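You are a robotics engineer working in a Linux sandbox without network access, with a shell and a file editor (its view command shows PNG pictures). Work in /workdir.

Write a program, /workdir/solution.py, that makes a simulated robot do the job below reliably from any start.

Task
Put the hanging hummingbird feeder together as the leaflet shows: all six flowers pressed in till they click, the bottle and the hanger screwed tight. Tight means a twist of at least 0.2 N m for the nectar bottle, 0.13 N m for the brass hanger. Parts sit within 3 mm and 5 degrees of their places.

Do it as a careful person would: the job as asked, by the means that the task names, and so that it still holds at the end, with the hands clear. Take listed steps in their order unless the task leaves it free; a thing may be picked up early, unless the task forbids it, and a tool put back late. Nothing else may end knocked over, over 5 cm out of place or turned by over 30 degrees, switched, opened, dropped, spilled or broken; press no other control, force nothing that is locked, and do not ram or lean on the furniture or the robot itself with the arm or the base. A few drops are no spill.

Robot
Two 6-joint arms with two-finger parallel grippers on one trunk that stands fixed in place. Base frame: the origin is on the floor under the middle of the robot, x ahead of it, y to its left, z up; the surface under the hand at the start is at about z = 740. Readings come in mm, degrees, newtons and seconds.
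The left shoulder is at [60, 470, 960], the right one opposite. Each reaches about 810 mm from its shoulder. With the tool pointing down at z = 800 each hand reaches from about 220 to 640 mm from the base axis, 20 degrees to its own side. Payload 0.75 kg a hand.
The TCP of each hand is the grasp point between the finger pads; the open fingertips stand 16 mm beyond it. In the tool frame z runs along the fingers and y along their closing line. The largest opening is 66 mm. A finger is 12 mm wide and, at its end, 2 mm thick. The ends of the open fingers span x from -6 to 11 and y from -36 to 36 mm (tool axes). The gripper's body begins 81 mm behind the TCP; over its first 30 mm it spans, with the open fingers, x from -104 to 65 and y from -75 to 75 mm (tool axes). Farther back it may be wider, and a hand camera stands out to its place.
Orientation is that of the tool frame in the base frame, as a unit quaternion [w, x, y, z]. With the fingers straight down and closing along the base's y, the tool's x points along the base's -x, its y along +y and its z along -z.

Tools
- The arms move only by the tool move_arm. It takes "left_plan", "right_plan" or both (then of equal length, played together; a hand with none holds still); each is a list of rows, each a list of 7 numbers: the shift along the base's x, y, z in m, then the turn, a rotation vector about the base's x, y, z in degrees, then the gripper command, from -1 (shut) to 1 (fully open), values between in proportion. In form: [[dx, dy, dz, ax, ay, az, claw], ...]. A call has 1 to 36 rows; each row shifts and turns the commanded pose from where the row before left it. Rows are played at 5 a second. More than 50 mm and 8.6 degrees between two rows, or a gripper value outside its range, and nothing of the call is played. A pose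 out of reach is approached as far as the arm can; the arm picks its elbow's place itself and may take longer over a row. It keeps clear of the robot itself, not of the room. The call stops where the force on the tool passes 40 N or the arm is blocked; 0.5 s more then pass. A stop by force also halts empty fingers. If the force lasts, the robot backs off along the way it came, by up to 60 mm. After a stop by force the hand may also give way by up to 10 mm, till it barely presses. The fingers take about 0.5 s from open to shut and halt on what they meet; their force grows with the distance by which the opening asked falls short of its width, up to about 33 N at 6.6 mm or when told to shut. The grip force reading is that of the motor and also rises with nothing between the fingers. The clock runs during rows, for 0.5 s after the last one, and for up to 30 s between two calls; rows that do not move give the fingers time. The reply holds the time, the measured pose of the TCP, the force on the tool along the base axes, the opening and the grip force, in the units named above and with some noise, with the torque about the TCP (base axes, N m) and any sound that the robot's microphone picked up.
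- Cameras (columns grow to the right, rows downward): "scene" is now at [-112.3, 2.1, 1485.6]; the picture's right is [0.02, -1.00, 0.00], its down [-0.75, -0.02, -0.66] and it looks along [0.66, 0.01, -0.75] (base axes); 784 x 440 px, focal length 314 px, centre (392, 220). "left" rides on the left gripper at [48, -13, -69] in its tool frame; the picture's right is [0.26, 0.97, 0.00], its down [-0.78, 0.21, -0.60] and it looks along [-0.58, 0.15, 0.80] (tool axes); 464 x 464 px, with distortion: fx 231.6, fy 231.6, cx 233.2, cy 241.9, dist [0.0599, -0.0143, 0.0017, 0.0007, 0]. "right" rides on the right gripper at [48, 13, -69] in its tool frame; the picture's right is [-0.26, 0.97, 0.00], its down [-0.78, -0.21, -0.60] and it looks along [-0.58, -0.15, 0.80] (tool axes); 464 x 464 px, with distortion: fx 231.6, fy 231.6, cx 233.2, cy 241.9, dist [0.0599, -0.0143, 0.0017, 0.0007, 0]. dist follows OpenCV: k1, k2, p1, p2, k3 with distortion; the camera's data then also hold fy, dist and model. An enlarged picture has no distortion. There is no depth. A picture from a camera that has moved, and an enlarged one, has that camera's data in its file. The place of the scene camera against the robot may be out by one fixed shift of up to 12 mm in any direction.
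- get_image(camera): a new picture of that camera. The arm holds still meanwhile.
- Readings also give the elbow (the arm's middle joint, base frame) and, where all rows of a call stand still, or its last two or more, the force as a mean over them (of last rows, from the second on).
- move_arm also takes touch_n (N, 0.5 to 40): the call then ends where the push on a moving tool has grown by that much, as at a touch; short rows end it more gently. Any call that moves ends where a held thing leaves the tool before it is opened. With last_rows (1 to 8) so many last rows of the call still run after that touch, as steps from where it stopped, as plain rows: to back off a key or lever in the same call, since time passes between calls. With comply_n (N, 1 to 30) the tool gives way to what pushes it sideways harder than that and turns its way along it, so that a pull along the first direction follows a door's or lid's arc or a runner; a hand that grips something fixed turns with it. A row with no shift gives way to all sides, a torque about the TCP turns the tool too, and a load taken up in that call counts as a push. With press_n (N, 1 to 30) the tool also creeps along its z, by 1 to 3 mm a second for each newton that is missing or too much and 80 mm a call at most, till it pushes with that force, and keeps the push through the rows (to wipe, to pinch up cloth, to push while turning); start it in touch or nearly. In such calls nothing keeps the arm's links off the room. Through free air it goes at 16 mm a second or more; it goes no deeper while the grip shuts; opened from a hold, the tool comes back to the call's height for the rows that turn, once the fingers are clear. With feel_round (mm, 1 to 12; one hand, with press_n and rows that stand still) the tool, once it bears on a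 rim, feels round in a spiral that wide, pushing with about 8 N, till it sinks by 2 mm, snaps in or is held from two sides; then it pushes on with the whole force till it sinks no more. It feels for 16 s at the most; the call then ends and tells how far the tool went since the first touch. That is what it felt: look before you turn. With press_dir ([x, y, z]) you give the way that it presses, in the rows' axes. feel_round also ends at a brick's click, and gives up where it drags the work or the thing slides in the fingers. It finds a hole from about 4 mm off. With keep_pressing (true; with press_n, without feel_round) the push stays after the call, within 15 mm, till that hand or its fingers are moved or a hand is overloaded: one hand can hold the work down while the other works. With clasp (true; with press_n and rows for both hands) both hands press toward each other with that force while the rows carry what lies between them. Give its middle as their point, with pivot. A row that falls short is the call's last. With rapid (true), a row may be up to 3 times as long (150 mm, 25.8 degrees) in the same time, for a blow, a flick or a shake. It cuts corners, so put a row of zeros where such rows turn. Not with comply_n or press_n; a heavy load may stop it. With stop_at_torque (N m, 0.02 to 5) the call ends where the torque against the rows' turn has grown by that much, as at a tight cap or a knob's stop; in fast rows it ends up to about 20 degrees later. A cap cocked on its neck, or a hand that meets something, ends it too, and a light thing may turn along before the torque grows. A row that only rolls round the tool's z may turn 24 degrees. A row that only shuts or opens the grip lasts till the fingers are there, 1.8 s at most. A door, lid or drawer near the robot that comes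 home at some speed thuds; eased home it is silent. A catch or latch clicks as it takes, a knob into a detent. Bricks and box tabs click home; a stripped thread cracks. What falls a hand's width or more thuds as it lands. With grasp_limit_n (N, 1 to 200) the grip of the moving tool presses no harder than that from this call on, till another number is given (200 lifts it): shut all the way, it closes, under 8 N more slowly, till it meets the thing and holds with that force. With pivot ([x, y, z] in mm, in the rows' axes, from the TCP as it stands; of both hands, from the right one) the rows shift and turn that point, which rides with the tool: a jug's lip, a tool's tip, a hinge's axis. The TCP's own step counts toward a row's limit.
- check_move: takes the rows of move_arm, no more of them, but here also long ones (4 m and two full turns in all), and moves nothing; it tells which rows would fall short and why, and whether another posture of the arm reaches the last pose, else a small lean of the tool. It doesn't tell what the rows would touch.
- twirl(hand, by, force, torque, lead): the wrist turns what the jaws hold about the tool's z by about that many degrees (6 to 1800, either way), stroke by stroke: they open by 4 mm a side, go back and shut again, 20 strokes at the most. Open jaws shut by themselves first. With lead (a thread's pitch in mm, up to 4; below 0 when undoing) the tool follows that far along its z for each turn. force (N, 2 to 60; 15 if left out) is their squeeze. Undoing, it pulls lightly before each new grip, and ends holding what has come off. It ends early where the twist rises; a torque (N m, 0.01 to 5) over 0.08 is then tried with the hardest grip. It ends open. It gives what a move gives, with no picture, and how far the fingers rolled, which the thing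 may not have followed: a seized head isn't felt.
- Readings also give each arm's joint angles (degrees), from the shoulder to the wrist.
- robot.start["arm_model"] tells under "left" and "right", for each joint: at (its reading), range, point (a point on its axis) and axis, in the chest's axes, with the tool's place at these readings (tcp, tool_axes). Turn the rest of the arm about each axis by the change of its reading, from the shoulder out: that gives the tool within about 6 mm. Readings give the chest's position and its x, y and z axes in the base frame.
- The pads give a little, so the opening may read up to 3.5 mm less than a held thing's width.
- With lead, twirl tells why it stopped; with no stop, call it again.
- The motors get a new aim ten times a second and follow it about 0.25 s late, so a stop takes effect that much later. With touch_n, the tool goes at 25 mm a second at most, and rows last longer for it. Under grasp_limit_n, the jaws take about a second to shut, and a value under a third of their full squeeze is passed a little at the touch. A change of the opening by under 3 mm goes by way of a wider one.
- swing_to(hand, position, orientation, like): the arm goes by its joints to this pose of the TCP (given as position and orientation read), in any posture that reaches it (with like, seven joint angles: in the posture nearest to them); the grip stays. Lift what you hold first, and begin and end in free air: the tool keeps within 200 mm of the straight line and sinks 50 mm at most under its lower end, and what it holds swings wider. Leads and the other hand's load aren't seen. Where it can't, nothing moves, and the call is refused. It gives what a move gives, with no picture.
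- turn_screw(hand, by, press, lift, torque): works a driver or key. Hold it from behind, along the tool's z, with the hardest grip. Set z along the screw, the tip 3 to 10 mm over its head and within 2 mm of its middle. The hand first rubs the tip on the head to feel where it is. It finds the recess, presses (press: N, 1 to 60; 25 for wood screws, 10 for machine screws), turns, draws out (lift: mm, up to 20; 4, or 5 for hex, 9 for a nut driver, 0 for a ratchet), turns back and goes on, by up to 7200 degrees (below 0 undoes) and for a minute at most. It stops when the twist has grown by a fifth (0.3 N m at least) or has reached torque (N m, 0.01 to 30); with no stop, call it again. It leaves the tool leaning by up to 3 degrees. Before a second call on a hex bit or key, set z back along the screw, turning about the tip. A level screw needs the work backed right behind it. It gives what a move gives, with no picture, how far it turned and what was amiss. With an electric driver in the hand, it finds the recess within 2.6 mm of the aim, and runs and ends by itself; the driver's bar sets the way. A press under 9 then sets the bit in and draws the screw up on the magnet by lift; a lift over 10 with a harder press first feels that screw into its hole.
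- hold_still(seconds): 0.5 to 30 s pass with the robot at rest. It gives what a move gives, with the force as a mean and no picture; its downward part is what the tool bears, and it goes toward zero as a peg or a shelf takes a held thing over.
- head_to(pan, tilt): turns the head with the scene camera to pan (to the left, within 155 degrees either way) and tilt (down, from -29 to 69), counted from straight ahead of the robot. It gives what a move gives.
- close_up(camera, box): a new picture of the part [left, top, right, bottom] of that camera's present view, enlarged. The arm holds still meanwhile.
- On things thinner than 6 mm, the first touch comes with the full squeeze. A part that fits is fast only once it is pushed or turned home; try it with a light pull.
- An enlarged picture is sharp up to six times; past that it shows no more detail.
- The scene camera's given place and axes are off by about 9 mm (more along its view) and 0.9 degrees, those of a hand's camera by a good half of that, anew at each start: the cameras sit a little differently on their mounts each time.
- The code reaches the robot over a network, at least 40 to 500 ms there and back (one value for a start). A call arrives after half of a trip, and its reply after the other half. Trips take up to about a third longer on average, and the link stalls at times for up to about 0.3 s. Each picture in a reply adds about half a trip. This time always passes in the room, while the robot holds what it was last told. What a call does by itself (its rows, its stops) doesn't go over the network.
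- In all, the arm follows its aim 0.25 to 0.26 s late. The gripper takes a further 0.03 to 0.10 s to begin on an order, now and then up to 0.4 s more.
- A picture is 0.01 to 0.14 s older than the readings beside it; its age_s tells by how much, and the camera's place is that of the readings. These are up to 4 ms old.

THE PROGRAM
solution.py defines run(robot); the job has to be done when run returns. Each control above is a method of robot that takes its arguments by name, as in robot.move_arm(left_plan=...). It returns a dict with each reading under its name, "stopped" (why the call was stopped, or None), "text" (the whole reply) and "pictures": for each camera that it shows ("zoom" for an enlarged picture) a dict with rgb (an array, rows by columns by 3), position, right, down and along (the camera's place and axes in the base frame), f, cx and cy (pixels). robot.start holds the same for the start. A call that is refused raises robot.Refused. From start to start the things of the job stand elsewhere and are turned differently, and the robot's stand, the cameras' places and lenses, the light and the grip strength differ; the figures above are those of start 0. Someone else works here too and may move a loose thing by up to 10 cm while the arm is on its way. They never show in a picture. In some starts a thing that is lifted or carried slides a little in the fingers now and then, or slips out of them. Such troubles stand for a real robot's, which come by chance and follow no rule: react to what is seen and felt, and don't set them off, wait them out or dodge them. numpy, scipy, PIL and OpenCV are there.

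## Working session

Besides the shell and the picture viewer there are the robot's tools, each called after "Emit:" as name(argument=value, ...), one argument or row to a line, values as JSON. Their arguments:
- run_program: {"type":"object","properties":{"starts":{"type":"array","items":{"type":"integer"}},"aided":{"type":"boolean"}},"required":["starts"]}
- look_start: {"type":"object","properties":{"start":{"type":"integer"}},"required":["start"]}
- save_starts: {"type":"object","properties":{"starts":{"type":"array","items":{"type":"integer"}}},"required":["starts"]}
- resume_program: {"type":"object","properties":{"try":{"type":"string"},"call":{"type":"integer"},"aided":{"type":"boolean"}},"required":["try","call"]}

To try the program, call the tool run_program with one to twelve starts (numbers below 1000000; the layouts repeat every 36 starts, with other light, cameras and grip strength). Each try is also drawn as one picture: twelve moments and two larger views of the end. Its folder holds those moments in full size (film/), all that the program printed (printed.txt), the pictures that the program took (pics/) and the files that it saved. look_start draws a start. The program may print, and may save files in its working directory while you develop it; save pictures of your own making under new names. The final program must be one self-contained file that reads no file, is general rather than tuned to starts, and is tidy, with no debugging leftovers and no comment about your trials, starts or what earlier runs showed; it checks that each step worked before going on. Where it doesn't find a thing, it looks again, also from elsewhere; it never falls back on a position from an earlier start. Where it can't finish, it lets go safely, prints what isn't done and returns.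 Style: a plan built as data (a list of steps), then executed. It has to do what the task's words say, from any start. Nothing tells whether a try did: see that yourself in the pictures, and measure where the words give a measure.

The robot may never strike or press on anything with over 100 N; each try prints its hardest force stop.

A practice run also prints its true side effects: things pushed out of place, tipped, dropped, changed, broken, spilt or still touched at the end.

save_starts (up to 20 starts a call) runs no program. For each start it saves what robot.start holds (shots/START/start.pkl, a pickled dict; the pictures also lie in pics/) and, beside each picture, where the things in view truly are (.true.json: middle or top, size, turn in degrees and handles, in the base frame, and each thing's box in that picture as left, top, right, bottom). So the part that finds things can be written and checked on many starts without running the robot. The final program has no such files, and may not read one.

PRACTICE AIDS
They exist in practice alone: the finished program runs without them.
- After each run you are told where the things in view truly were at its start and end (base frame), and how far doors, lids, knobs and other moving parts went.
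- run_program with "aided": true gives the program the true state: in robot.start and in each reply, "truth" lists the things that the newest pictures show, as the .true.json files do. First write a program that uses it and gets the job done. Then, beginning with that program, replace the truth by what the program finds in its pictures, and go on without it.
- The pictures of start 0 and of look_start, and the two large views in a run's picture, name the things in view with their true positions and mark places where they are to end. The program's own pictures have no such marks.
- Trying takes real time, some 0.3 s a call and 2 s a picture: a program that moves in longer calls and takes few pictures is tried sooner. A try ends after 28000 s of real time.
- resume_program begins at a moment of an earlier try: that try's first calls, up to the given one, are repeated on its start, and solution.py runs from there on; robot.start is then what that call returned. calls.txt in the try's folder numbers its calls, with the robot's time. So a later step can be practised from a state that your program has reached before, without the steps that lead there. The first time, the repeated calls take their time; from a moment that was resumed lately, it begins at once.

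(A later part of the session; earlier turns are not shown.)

Emit:
run_program(
  starts=[113,118,156,85,86,87,88,89,90,91],
)

```text
start 113: the program ran to its end; ended at 1495 s after 707 calls; force stops 0; side effects: none; picture: runs/050_start113/film.png
truly, at the start (base frame, mm): feeder basin middle [418.0, 384.0, 764.0], turned 7.0 degrees; perch ring middle [402.0, 636.0, 763.0], turned -89.0 degrees; feeder cover middle [362.0, 96.0, 758.0], turned -90.0 degrees; ant moat middle [353.0, 219.0, 753.0], turned 162.0 degrees; feeder flower middle [460.0, -114.0, 749.0], turned -167.0 degrees; feeder flower middle [454.0, 125.0, 758.0], turned 41.0 degrees; feeder flower middle [418.0, -98.0, 749.0], turned 130.0 degrees; feeder flower middle [482.0, 218.0, 749.0], turned 176.0 degrees; feeder flower middle [540.0, 215.0, 749.0], turned 145.0 degrees; feeder flower middle [245.0, -56.0, 749.0], turned -101.0 degrees; nectar bottle middle [268.0, 360.0, 821.0], turned -165.0 degrees; brass hanger middle [546.0, 10.0, 770.0], turned -118.0 degrees; right feeder parts board middle [418.0, 46.0, 752.0], turned -90.0 degrees; left feeder parts board middle [402.0, 636.0, 749.0], turned -89.0 degrees; red sock middle [645.0, -153.0, 748.0], its own corners (two of the hem, then the upper outer ends) [[503.0, -121.0, 752.0], [639.0, -219.0, 748.0], [796.0, -141.0, 751.0], [768.0, -92.0, 756.0]], the middle of its top edge [616.0, -149.0, 746.0], 100% lying open; red sock middle [645.0, -149.0, 742.0], its own corners (two of the hem, then the upper outer ends) [[502.0, -117.0, 744.0], [639.0, -216.0, 742.0], [797.0, -138.0, 743.0], [767.0, -86.0, 745.0]], the middle of its top edge [616.0, -145.0, 741.0], 100% lying open
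truly, at the end (base frame, mm): feeder basin middle [425.0, 386.0, 764.0], turned -27.0 degrees; perch ring middle [425.0, 385.0, 756.0], turned -154.0 degrees; feeder cover middle [425.0, 385.0, 781.0], turned -103.0 degrees; ant moat middle [426.0, 386.0, 913.0], turned -172.0 degrees; feeder flower middle [467.0, 398.0, 776.0], turned 124.0 degrees; feeder flower middle [383.0, 373.0, 776.0], turned 52.0 degrees; feeder flower middle [415.0, 342.0, 776.0], turned 64.0 degrees; feeder flower middle [435.0, 428.0, 776.0], turned -21.0 degrees; feeder flower middle [393.0, 415.0, 776.0], turned 169.0 degrees; feeder flower middle [457.0, 355.0, 776.0], turned -120.0 degrees; nectar bottle middle [425.0, 386.0, 858.0], turned -46.0 degrees; brass hanger middle [425.0, 386.0, 947.0], turned -78.0 degrees; left feeder parts board middle [402.0, 636.0, 749.0], turned -89.0 degrees
flower onto cover: the flower is not where it was
flower onto cover: the flower does not go into its port
The bottle is tight at 0.59 N m.
The hanger is tight at 0.28 N m.
The feeder is put together.

start 118: the program ran to its end; ended at 1103 s after 605 calls; force stops 0; side effects: none; picture: runs/050_start118/film.png
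truly, at the start (base frame, mm): feeder basin middle [285.0, 280.0, 764.0], turned 54.0 degrees; perch ring middle [345.0, 631.0, 763.0], turned -89.0 degrees; feeder cover middle [260.0, 99.0, 758.0], turned -90.0 degrees; ant moat middle [398.0, 22.0, 762.0], turned 38.0 degrees; feeder flower middle [294.0, -134.0, 749.0], turned -46.0 degrees; feeder flower middle [437.0, 110.0, 758.0], turned -71.0 degrees; feeder flower middle [490.0, 183.0, 749.0], turned -102.0 degrees; feeder flower middle [519.0, 95.0, 749.0], turned -56.0 degrees; feeder flower middle [418.0, 178.0, 749.0], turned -123.0 degrees; feeder flower middle [364.0, 138.0, 758.0], turned -174.0 degrees; nectar bottle middle [498.0, 409.0, 821.0], turned 49.0 degrees; brass hanger middle [353.0, -186.0, 761.0], turned -54.0 degrees; right feeder parts board middle [360.0, 45.0, 752.0], turned -90.0 degrees; red sock middle [595.0, -153.0, 748.0], its own corners (two of the hem, then the upper outer ends) [[453.0, -121.0, 752.0], [589.0, -219.0, 748.0], [746.0, -141.0, 751.0], [718.0, -93.0, 756.0]], the middle of its top edge [566.0, -149.0, 746.0], 100% lying open; red sock middle [595.0, -149.0, 742.0], its own corners (two of the hem, then the upper outer ends) [[452.0, -117.0, 744.0], [589.0, -216.0, 742.0], [747.0, -138.0, 743.0], [717.0, -86.0, 745.0]], the middle of its top edge [566.0, -145.0, 741.0], 100% lying open; left feeder parts board middle [345.0, 631.0, 749.0], turned -89.0 degrees
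truly, at the end (base frame, mm): feeder basin middle [281.0, 277.0, 764.0], turned 17.0 degrees; perch ring middle [282.0, 276.0, 756.0], turned 124.0 degrees; feeder cover middle [281.0, 277.0, 781.0], turned -171.0 degrees; ant moat middle [281.0, 277.0, 913.0], turned 22.0 degrees; feeder flower middle [309.0, 243.0, 776.0], turned -159.0 degrees; feeder flower middle [254.0, 312.0, 776.0], turned -159.0 degrees; feeder flower middle [238.0, 271.0, 776.0], turned -39.0 degrees; feeder flower middle [265.0, 236.0, 776.0], turned 53.0 degrees; feeder flower middle [325.0, 284.0, 776.0], turned 158.0 degrees; feeder flower middle [297.0, 318.0, 776.0], turned 124.0 degrees; nectar bottle middle [281.0, 277.0, 858.0], turned 125.0 degrees; brass hanger middle [281.0, 277.0, 947.0], turned 110.0 degrees; left feeder parts board middle [345.0, 631.0, 749.0], turned -89.0 degrees
The bottle is tight at 0.67 N m.
hanger onto bottle: the hanger has slipped out of the fingers
The hanger is tight at 0.32 N m.
The feeder is put together.

start 156: the program ran to its end; ended at 1371 s after 671 calls; force stops 0; side effects: none; picture: runs/050_start156/film.png
truly, at the start (base frame, mm): feeder basin middle [397.0, 337.0, 764.0], turned 88.0 degrees; perch ring middle [453.0, 581.0, 763.0], turned -96.0 degrees; feeder cover middle [353.0, 127.0, 758.0], turned -180.0 degrees; ant moat middle [487.0, 13.0, 762.0], turned 109.0 degrees; feeder flower middle [395.0, -95.0, 749.0], turned -139.0 degrees; feeder flower middle [582.0, 67.0, 749.0], turned -122.0 degrees; feeder flower middle [355.0, 33.0, 757.0], turned 22.0 degrees; feeder flower middle [264.0, -137.0, 749.0], turned 107.0 degrees; feeder flower middle [491.0, -56.0, 758.0], turned -38.0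 degrees; feeder flower middle [385.0, 222.0, 749.0], turned 117.0 degrees; nectar bottle middle [501.0, 264.0, 769.0], turned 173.0 degrees; brass hanger middle [335.0, -111.0, 761.0], turned 56.0 degrees; right feeder parts board middle [394.0, 56.0, 752.0], turned -94.0 degrees; left feeder parts board middle [453.0, 581.0, 749.0], turned -96.0 degrees; red sock middle [645.0, -153.0, 748.0], its own corners (two of the hem, then the upper outer ends) [[503.0, -121.0, 752.0], [639.0, -219.0, 748.0], [796.0, -141.0, 751.0], [768.0, -93.0, 756.0]], the middle of its top edge [616.0, -149.0, 746.0], 100% lying open; red sock middle [645.0, -149.0, 742.0], its own corners (two of the hem, then the upper outer ends) [[502.0, -117.0, 744.0], [639.0, -216.0, 742.0], [797.0, -138.0, 743.0], [767.0, -86.0, 745.0]], the middle of its top edge [616.0, -145.0, 741.0], 100% lying open
truly, at the end (base frame, mm): feeder basin middle [356.0, 362.0, 764.0], turned 29.0 degrees; perch ring middle [357.0, 360.0, 756.0], turned 163.0 degrees; feeder cover middle [357.0, 361.0, 781.0], turned 134.0 degrees; ant moat middle [357.0, 362.0, 913.0], turned 123.0 degrees; feeder flower middle [388.0, 329.0, 776.0], turned -120.0 degrees; feeder flower middle [314.0, 351.0, 776.0], turned 76.0 degrees; feeder flower middle [327.0, 393.0, 776.0], turned 73.0 degrees; feeder flower middle [400.0, 372.0, 776.0], turned -149.0 degrees; feeder flower middle [345.0, 319.0, 776.0], turned 97.0 degrees; feeder flower middle [370.0, 404.0, 776.0], turned 63.0 degrees; nectar bottle middle [356.0, 362.0, 858.0], turned 32.0 degrees; brass hanger middle [356.0, 362.0, 947.0], turned 60.0 degrees; left feeder parts board middle [453.0, 581.0, 749.0], turned -96.0 degrees
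flower onto cover: the flower is not where it was
The bottle is tight at 0.51 N m.
The hanger is tight at 0.26 N m.
The feeder is put together.

start 85: the program ran to its end; ended at 1617 s after 807 calls; force stops 0; side effects: none; picture: runs/050_start85/film.png
truly, at the start (base frame, mm): feeder basin middle [404.0, 212.0, 764.0], turned 166.0 degrees; perch ring middle [401.0, 454.0, 763.0], turned -83.0 degrees; feeder cover middle [348.0, -16.0, 758.0], turned -61.0 degrees; ant moat middle [528.0, 60.0, 753.0], turned -114.0 degrees; feeder flower middle [278.0, -255.0, 749.0], turned -90.0 degrees; feeder flower middle [556.0, -72.0, 749.0], turned 76.0 degrees; feeder flower middle [346.0, -263.0, 749.0], turned 126.0 degrees; feeder flower middle [529.0, -30.0, 758.0], turned 91.0 degrees; feeder flower middle [449.0, -240.0, 749.0], turned -54.0 degrees; feeder flower middle [263.0, -156.0, 749.0], turned -27.0 degrees; nectar bottle middle [556.0, -190.0, 821.0], turned 158.0 degrees; brass hanger middle [438.0, -157.0, 770.0], turned -114.0 degrees; right feeder parts board middle [410.0, -105.0, 752.0], turned -90.0 degrees; left feeder parts board middle [401.0, 454.0, 749.0], turned -83.0 degrees; red sock middle [645.0, -303.0, 748.0], its own corners (two of the hem, then the upper outer ends) [[503.0, -271.0, 752.0], [639.0, -369.0, 748.0], [796.0, -291.0, 751.0], [768.0, -242.0, 756.0]], the middle of its top edge [616.0, -299.0, 746.0], 100% lying open; red sock middle [645.0, -299.0, 742.0], its own corners (two of the hem, then the upper outer ends) [[502.0, -267.0, 744.0], [639.0, -366.0, 742.0], [797.0, -288.0, 743.0], [767.0, -236.0, 745.0]], the middle of its top edge [616.0, -295.0, 741.0], 100% lying open
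truly, at the end (base frame, mm): feeder basin middle [391.0, 187.0, 764.0], turned 130.0 degrees; perch ring middle [392.0, 186.0, 756.0], turned -157.0 degrees; feeder cover middle [392.0, 186.0, 781.0], turned -51.0 degrees; ant moat middle [391.0, 187.0, 913.0], turned 54.0 degrees; feeder flower middle [419.0, 152.0, 776.0], turned 123.0 degrees; feeder flower middle [435.0, 193.0, 776.0], turned 68.0 degrees; feeder flower middle [376.0, 145.0, 776.0], turned -85.0 degrees; feeder flower middle [408.0, 227.0, 776.0], turned 134.0 degrees; feeder flower middle [348.0, 180.0, 776.0], turned -27.0 degrees; feeder flower middle [364.0, 221.0, 776.0], turned -136.0 degrees; nectar bottle middle [391.0, 187.0, 858.0], turned -68.0 degrees; brass hanger middle [391.0, 187.0, 947.0], turned 84.0 degrees; left feeder parts board middle [401.0, 454.0, 749.0], turned -83.0 degrees
cover onto basin: the left arm was stopped: stopped in row 13 (left hand): the held thing left the tool; the commanded pose is now the measured one
flower onto cover: the flower is not where it was
flower onto cover: the fingers missed the flower
The bottle is tight at 0.51 N m.
The hanger is tight at 0.30 N m.
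The feeder is put together.

start 86: the program ran to its end; ended at 1416 s after 729 calls; force stops 0; side effects: none; picture: runs/050_start86/film.png
truly, at the start (base frame, mm): feeder basin middle [621.0, 143.0, 764.0], turned -155.0 degrees; perch ring middle [480.0, 405.0, 763.0], turned -83.0 degrees; feeder cover middle [404.0, -55.0, 758.0], turned -90.0 degrees; ant moat middle [549.0, -133.0, 762.0], turned 14.0 degrees; feeder flower middle [365.0, -261.0, 749.0], turned 155.0 degrees; feeder flower middle [613.0, -142.0, 749.0], turned 178.0 degrees; feeder flower middle [294.0, -127.0, 749.0], turned -95.0 degrees; feeder flower middle [555.0, -196.0, 758.0], turned 54.0 degrees; feeder flower middle [514.0, -281.0, 749.0], turned 114.0 degrees; feeder flower middle [442.0, 37.0, 749.0], turned 91.0 degrees; nectar bottle middle [321.0, 114.0, 821.0], turned 34.0 degrees; brass hanger middle [623.0, -88.0, 761.0], turned -123.0 degrees; right feeder parts board middle [460.0, -105.0, 752.0], turned -90.0 degrees; left feeder parts board middle [480.0, 405.0, 749.0], turned -83.0 degrees
truly, at the end (base frame, mm): feeder basin middle [467.0, 644.0, 764.0], turned -127.0 degrees; perch ring middle [466.0, 644.0, 756.0], turned -90.0 degrees; feeder cover middle [467.0, 644.0, 781.0], turned 152.0 degrees; ant moat middle [468.0, 645.0, 913.0], turned 117.0 degrees; feeder flower middle [430.0, 621.0, 776.0], turned -160.0 degrees; feeder flower middle [466.0, 688.0, 776.0], turned -103.0 degrees; feeder flower middle [504.0, 668.0, 776.0], turned 29.0 degrees; feeder flower middle [428.0, 665.0, 776.0], turned -170.0 degrees; feeder flower middle [468.0, 600.0, 776.0], turned -71.0 degrees; feeder flower middle [506.0, 624.0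, 776.0], turned -82.0 degrees; nectar bottle middle [467.0, 644.0, 858.0], turned -123.0 degrees; brass hanger middle [467.0, 644.0, 947.0], turned 86.0 degrees; left feeder parts board middle [480.0, 405.0, 749.0], turned -83.0 degrees
basin onto table: the left arm was stopped: stopped in row 5 (left hand): the arm was blocked; the commanded pose is now the measured one
cover onto basin: the basin is not where it was
The bottle is tight at 0.41 N m.
The hanger is tight at 0.39 N m.
The feeder is put together.

start 87: the program ran to its end; ended at 1267 s after 609 calls; force stops 0; side effects: none; picture: runs/050_start87/film.png
truly, at the start (base frame, mm): feeder basin middle [436.0, 331.0, 764.0], turned -163.0 degrees; perch ring middle [439.0, 555.0, 763.0], turned -91.0 degrees; feeder cover middle [354.0, 95.0, 758.0], turned -90.0 degrees; ant moat middle [504.0, 27.0, 762.0], turned 149.0 degrees; feeder flower middle [456.0, -52.0, 758.0], turned -63.0 degrees; feeder flower middle [534.0, 112.0, 758.0], turned -175.0 degrees; feeder flower middle [328.0, -97.0, 749.0], turned 61.0 degrees; feeder flower middle [262.0, 193.0, 749.0], turned 159.0 degrees; feeder flower middle [256.0, -40.0, 749.0], turned -94.0 degrees; feeder flower middle [498.0, 215.0, 749.0], turned -75.0 degrees; nectar bottle middle [571.0, 211.0, 821.0], turned 7.0 degrees; brass hanger middle [258.0, 82.0, 761.0], turned -86.0 degrees; left feeder parts board middle [439.0, 555.0, 749.0], turned -91.0 degrees; right feeder parts board middle [410.0, 45.0, 752.0], turned -90.0 degrees
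truly, at the end (base frame, mm): feeder basin middle [442.0, 300.0, 764.0], turned 137.0 degrees; perch ring middle [443.0, 300.0, 756.0], turned 166.0 degrees; feeder cover middle [442.0, 301.0, 781.0], turned -120.0 degrees; ant moat middle [443.0, 301.0, 913.0], turned 5.0 degrees; feeder flower middle [420.0, 263.0, 776.0], turned -156.0 degrees; feeder flower middle [398.0, 301.0, 776.0], turned 15.0 degrees; feeder flower middle [486.0, 301.0, 776.0], turned -130.0 degrees; feeder flower middle [421.0, 339.0, 776.0], turned -178.0 degrees; feeder flower middle [464.0, 263.0, 776.0], turned -152.0 degrees; feeder flower middle [465.0, 339.0, 776.0], turned -30.0 degrees; nectar bottle middle [442.0, 300.0, 858.0], turned 87.0 degrees; brass hanger middle [442.0, 300.0, 947.0], turned -150.0 degrees; left feeder parts board middle [439.0, 555.0, 749.0], turned -91.0 degrees
The bottle is tight at 0.59 N m.
The hanger is tight at 0.25 N m.
The feeder is put together.

start 88: the program ran to its end; ended at 1485 s after 679 calls; force stops 0; side effects: none; picture: runs/050_start88/film.png
truly, at the start (base frame, mm): feeder basin middle [540.0, 202.0, 764.0], turned 71.0 degrees; perch ring middle [503.0, 444.0, 763.0], turned -83.0 degrees; feeder cover middle [404.0, -55.0, 758.0], turned -90.0 degrees; ant moat middle [392.0, -307.0, 753.0], turned -10.0 degrees; feeder flower middle [487.0, -218.0, 758.0], turned 96.0 degrees; feeder flower middle [287.0, -245.0, 749.0], turned -93.0 degrees; feeder flower middle [612.0, -210.0, 749.0], turned -146.0 degrees; feeder flower middle [316.0, -5.0, 749.0], turned 98.0 degrees; feeder flower middle [385.0, 68.0, 749.0], turned 155.0 degrees; feeder flower middle [319.0, 93.0, 749.0], turned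 151.0 degrees; nectar bottle middle [623.0, -40.0, 821.0], turned -142.0 degrees; brass hanger middle [494.0, -62.0, 770.0], turned 85.0 degrees; right feeder parts board middle [460.0, -105.0, 752.0], turned -90.0 degrees; left feeder parts board middle [503.0, 444.0, 749.0], turned -83.0 degrees
truly, at the end (base frame, mm): feeder basin middle [473.0, 202.0, 764.0], turned 69.0 degrees; perch ring middle [474.0, 201.0, 756.0], turned -138.0 degrees; feeder cover middle [473.0, 202.0, 781.0], turned -81.0 degrees; ant moat middle [473.0, 203.0, 913.0], turned -6.0 degrees; feeder flower middle [480.0, 158.0, 776.0], turned -73.0 degrees; feeder flower middle [508.0, 229.0, 776.0], turned 139.0 degrees; feeder flower middle [514.0, 186.0, 776.0], turned 111.0 degrees; feeder flower middle [439.0, 174.0, 776.0], turned 130.0 degrees; feeder flower middle [467.0, 245.0, 776.0], turned 137.0 degrees; feeder flower middle [432.0, 218.0, 776.0], turned 177.0 degrees; nectar bottle middle [473.0, 202.0, 858.0], turned 4.0 degrees; brass hanger middle [473.0, 202.0, 947.0], turned -99.0 degrees; left feeder parts board middle [503.0, 444.0, 749.0], turned -83.0 degrees
The bottle is tight at 0.58 N m.
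The hanger is tight at 0.36 N m.
The feeder is put together.

start 89: the program ran to its end; ended at 2672 s after 933 calls; force stops 0; side effects: none; picture: runs/050_start89/film.png
truly, at the start (base frame, mm): feeder basin middle [591.0, 186.0, 764.0], turned 140.0 degrees; perch ring middle [471.0, 444.0, 763.0], turned -96.0 degrees; feeder cover middle [404.0, -55.0, 758.0], turned -90.0 degrees; ant moat middle [319.0, 112.0, 753.0], turned 78.0 degrees; feeder flower middle [606.0, -55.0, 749.0], turned -28.0 degrees; feeder flower middle [370.0, -246.0, 749.0], turned -85.0 degrees; feeder flower middle [316.0, -188.0, 749.0], turned -167.0 degrees; feeder flower middle [621.0, -121.0, 749.0], turned 103.0 degrees; feeder flower middle [580.0, -204.0, 758.0], turned -144.0 degrees; feeder flower middle [554.0, 20.0, 749.0], turned 65.0 degrees; nectar bottle middle [410.0, 69.0, 821.0], turned -112.0 degrees; brass hanger middle [466.0, -270.0, 761.0], turned 82.0 degrees; right feeder parts board middle [460.0, -105.0, 752.0], turned -90.0 degrees; left feeder parts board middle [471.0, 444.0, 749.0], turned -96.0 degrees
truly, at the end (base frame, mm): feeder basin middle [484.0, 216.0, 764.0], turned 71.0 degrees; perch ring middle [485.0, 216.0, 756.0], turned -121.0 degrees; feeder cover middle [485.0, 216.0, 781.0], turned -59.0 degrees; ant moat middle [319.0, 112.0, 753.0], turned 78.0 degrees; feeder flower middle [204.0, -35.0, 57.0], turned -175.0 degrees; feeder flower middle [529.0, 216.0, 776.0], turned 162.0 degrees; feeder flower middle [464.0, 177.0, 776.0], turned 62.0 degrees; feeder flower middle [441.0, 215.0, 776.0], turned -88.0 degrees; feeder flower middle [508.0, 178.0, 776.0], turned 135.0 degrees; feeder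 flower middle [462.0, 253.0, 776.0], turned -114.0 degrees; nectar bottle middle [410.0, 69.0, 821.0], turned -112.0 degrees; brass hanger middle [466.0, -270.0, 761.0], turned 82.0 degrees; left feeder parts board middle [471.0, 444.0, 749.0], turned -96.0 degrees
cover onto basin: the left arm was stopped: stopped in row 5 (left hand): the held thing left the tool; the commanded pose is now the measured one
flower onto cover: the flower is not where it was
flower onto cover: the flower is not where it was
flower onto cover: no loose flower is to be seen
flower onto cover: no loose flower is to be seen
flower onto cover: no loose flower is to be seen
flower onto cover: no loose flower is to be seen
flower onto cover: no loose flower is to be seen
flower onto cover: no loose flower is to be seen
flower onto cover: no loose flower is to be seen
flower onto cover: no loose flower is to be seen
flower onto cover: no loose flower is to be seen
flower onto cover: no loose flower is to be seen
flower onto cover: no loose flower is to be seen
flower onto cover: the flower is not where it was
Not done: flower onto cover, flower onto cover, bottle onto basin, moat onto bottle, hanger onto bottle, flower onto cover

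start 90: the program ran to its end; ended at 1329 s after 637 calls; force stops 0; side effects: none; picture: runs/050_start90/film.png
truly, at the start (base frame, mm): feeder basin middle [509.0, 345.0, 764.0], turned 82.0 degrees; perch ring middle [378.0, 604.0, 763.0], turned -89.0 degrees; feeder cover middle [354.0, 95.0, 758.0], turned -90.0 degrees; ant moat middle [525.0, -5.0, 762.0], turned -26.0 degrees; feeder flower middle [263.0, 17.0, 749.0], turned -173.0 degrees; feeder flower middle [298.0, 190.0, 749.0], turned 25.0 degrees; feeder flower middle [341.0, -123.0, 749.0], turned -138.0 degrees; feeder flower middle [586.0, 15.0, 749.0], turned -80.0 degrees; feeder flower middle [384.0, 295.0, 749.0], turned 144.0 degrees; feeder flower middle [267.0, -52.0, 749.0], turned -68.0 degrees; nectar bottle middle [359.0, 375.0, 821.0], turned -71.0 degrees; brass hanger middle [447.0, -65.0, 770.0], turned -159.0 degrees; right feeder parts board middle [410.0, 45.0, 752.0], turned -90.0 degrees; red sock middle [645.0, -153.0, 748.0], its own corners (two of the hem, then the upper outer ends) [[503.0, -121.0, 752.0], [639.0, -219.0, 748.0], [796.0, -141.0, 751.0], [768.0, -92.0, 756.0]], the middle of its top edge [616.0, -149.0, 746.0], 100% lying open; red sock middle [645.0, -149.0, 742.0], its own corners (two of the hem, then the upper outer ends) [[502.0, -117.0, 744.0], [639.0, -216.0, 742.0], [797.0, -138.0, 743.0], [767.0, -86.0, 745.0]], the middle of its top edge [616.0, -145.0, 741.0], 100% lying open; left feeder parts board middle [378.0, 604.0, 749.0], turned -89.0 degrees
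truly, at the end (base frame, mm): feeder basin middle [514.0, 338.0, 764.0], turned 74.0 degrees; perch ring middle [514.0, 337.0, 756.0], turned -132.0 degrees; feeder cover middle [514.0, 339.0, 781.0], turned -74.0 degrees; ant moat middle [514.0, 338.0, 913.0], turned 135.0 degrees; feeder flower middle [526.0, 296.0, 776.0], turned 102.0 degrees; feeder flower middle [472.0, 350.0, 776.0], turned 57.0 degrees; feeder flower middle [557.0, 328.0, 776.0], turned -46.0 degrees; feeder flower middle [484.0, 307.0, 776.0], turned 56.0 degrees; feeder flower middle [503.0, 381.0, 776.0], turned 152.0 degrees; feeder flower middle [545.0, 370.0, 776.0], turned 70.0 degrees; nectar bottle middle [514.0, 338.0, 858.0], turned 72.0 degrees; brass hanger middle [514.0, 338.0, 947.0], turned 109.0 degrees; left feeder parts board middle [378.0, 604.0, 749.0], turned -89.0 degrees
flower onto cover: the flower is not where it was
The bottle is tight at 0.82 N m.
The hanger is tight at 0.31 N m.
The feeder is put together.

start 91: the program ran to its end; ended at 1508 s after 691 calls; force stops 0; side effects: none; picture: runs/050_start91/film.png
truly, at the start (base frame, mm): feeder basin middle [338.0, 319.0, 764.0], turned -26.0 degrees; perch ring middle [388.0, 618.0, 763.0], turned -82.0 degrees; feeder cover middle [312.0, 102.0, 758.0], turned 13.0 degrees; ant moat middle [449.0, -172.0, 753.0], turned 22.0 degrees; feeder flower middle [294.0, 202.0, 749.0], turned 175.0 degrees; feeder flower middle [432.0, -56.0, 758.0], turned -32.0 degrees; feeder flower middle [347.0, -119.0, 749.0], turned -70.0 degrees; feeder flower middle [243.0, -24.0, 749.0], turned -143.0 degrees; feeder flower middle [450.0, 63.0, 758.0], turned -4.0 degrees; feeder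 flower middle [491.0, 19.0, 758.0], turned 144.0 degrees; nectar bottle middle [487.0, 201.0, 821.0], turned -13.0 degrees; brass hanger middle [525.0, -42.0, 770.0], turned 18.0 degrees; right feeder parts board middle [410.0, 45.0, 752.0], turned -90.0 degrees; red sock middle [645.0, -153.0, 748.0], its own corners (two of the hem, then the upper outer ends) [[503.0, -121.0, 752.0], [639.0, -219.0, 748.0], [796.0, -141.0, 751.0], [768.0, -92.0, 756.0]], the middle of its top edge [616.0, -149.0, 746.0], 100% lying open; red sock middle [645.0, -149.0, 742.0], its own corners (two of the hem, then the upper outer ends) [[502.0, -117.0, 744.0], [639.0, -216.0, 742.0], [797.0, -138.0, 743.0], [767.0, -86.0, 745.0]], the middle of its top edge [616.0, -145.0, 741.0], 100% lying open
truly, at the end (base frame, mm): feeder basin middle [354.0, 309.0, 764.0], turned -64.0 degrees; perch ring middle [356.0, 308.0, 756.0], turned -175.0 degrees; feeder cover middle [354.0, 310.0, 781.0], turned 24.0 degrees; ant moat middle [355.0, 309.0, 913.0], turned 75.0 degrees; feeder flower middle [358.0, 354.0, 776.0], turned 140.0 degrees; feeder flower middle [390.0, 284.0, 776.0], turned -21.0 degrees; feeder flower middle [394.0, 328.0, 776.0], turned 30.0 degrees; feeder flower middle [314.0, 292.0, 776.0], turned 32.0 degrees; feeder flower middle [318.0, 336.0, 776.0], turned 50.0 degrees; feeder flower middle [349.0, 266.0, 776.0], turned -101.0 degrees; nectar bottle middle [354.0, 309.0, 858.0], turned 83.0 degrees; brass hanger middle [354.0, 309.0, 947.0], turned -75.0 degrees; left feeder parts board middle [388.0, 618.0, 749.0], turned -82.0 degrees
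bottle onto basin: the bottle has slipped out of the fingers
bottle onto basin: the bottle is not where it was
The bottle is tight at 0.75 N m.
hanger onto bottle: the hanger is not where it was
The hanger is tight at 0.27 N m.
The feeder is put together.
```

```bash
cd /workdir; cmp solution.py runs/050_start89/solution.py && echo "solution.py is the tested build"; grep -nE "open\(|pickle|imwrite|truth" solution.py | head -3; python3 - <<'E'
import cv2,numpy as np
a=[cv2.imread(f'runs/050_start{s}/film.png') for s in (89,86)]
cv2.imwrite('tmp/m.png',np.hstack([cv2.resize(x,(1000,780),interpolation=cv2.INTER_AREA) for x in a]))
E
```

```text
solution.py is the tested build
```

View /workdir/tmp/m.png

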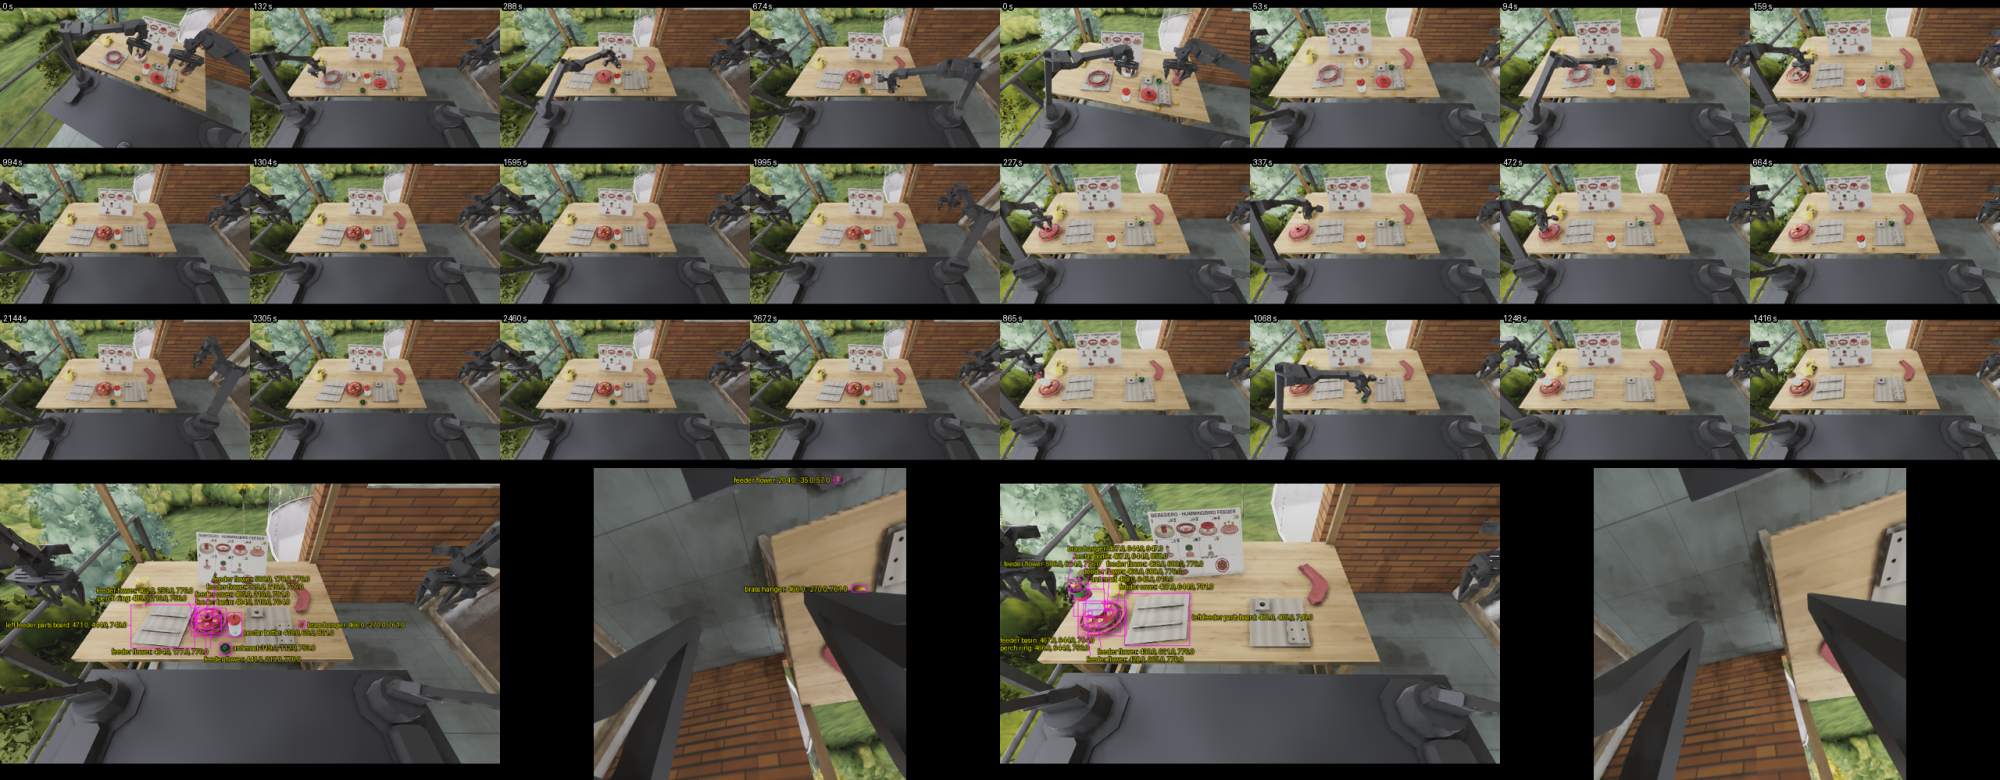

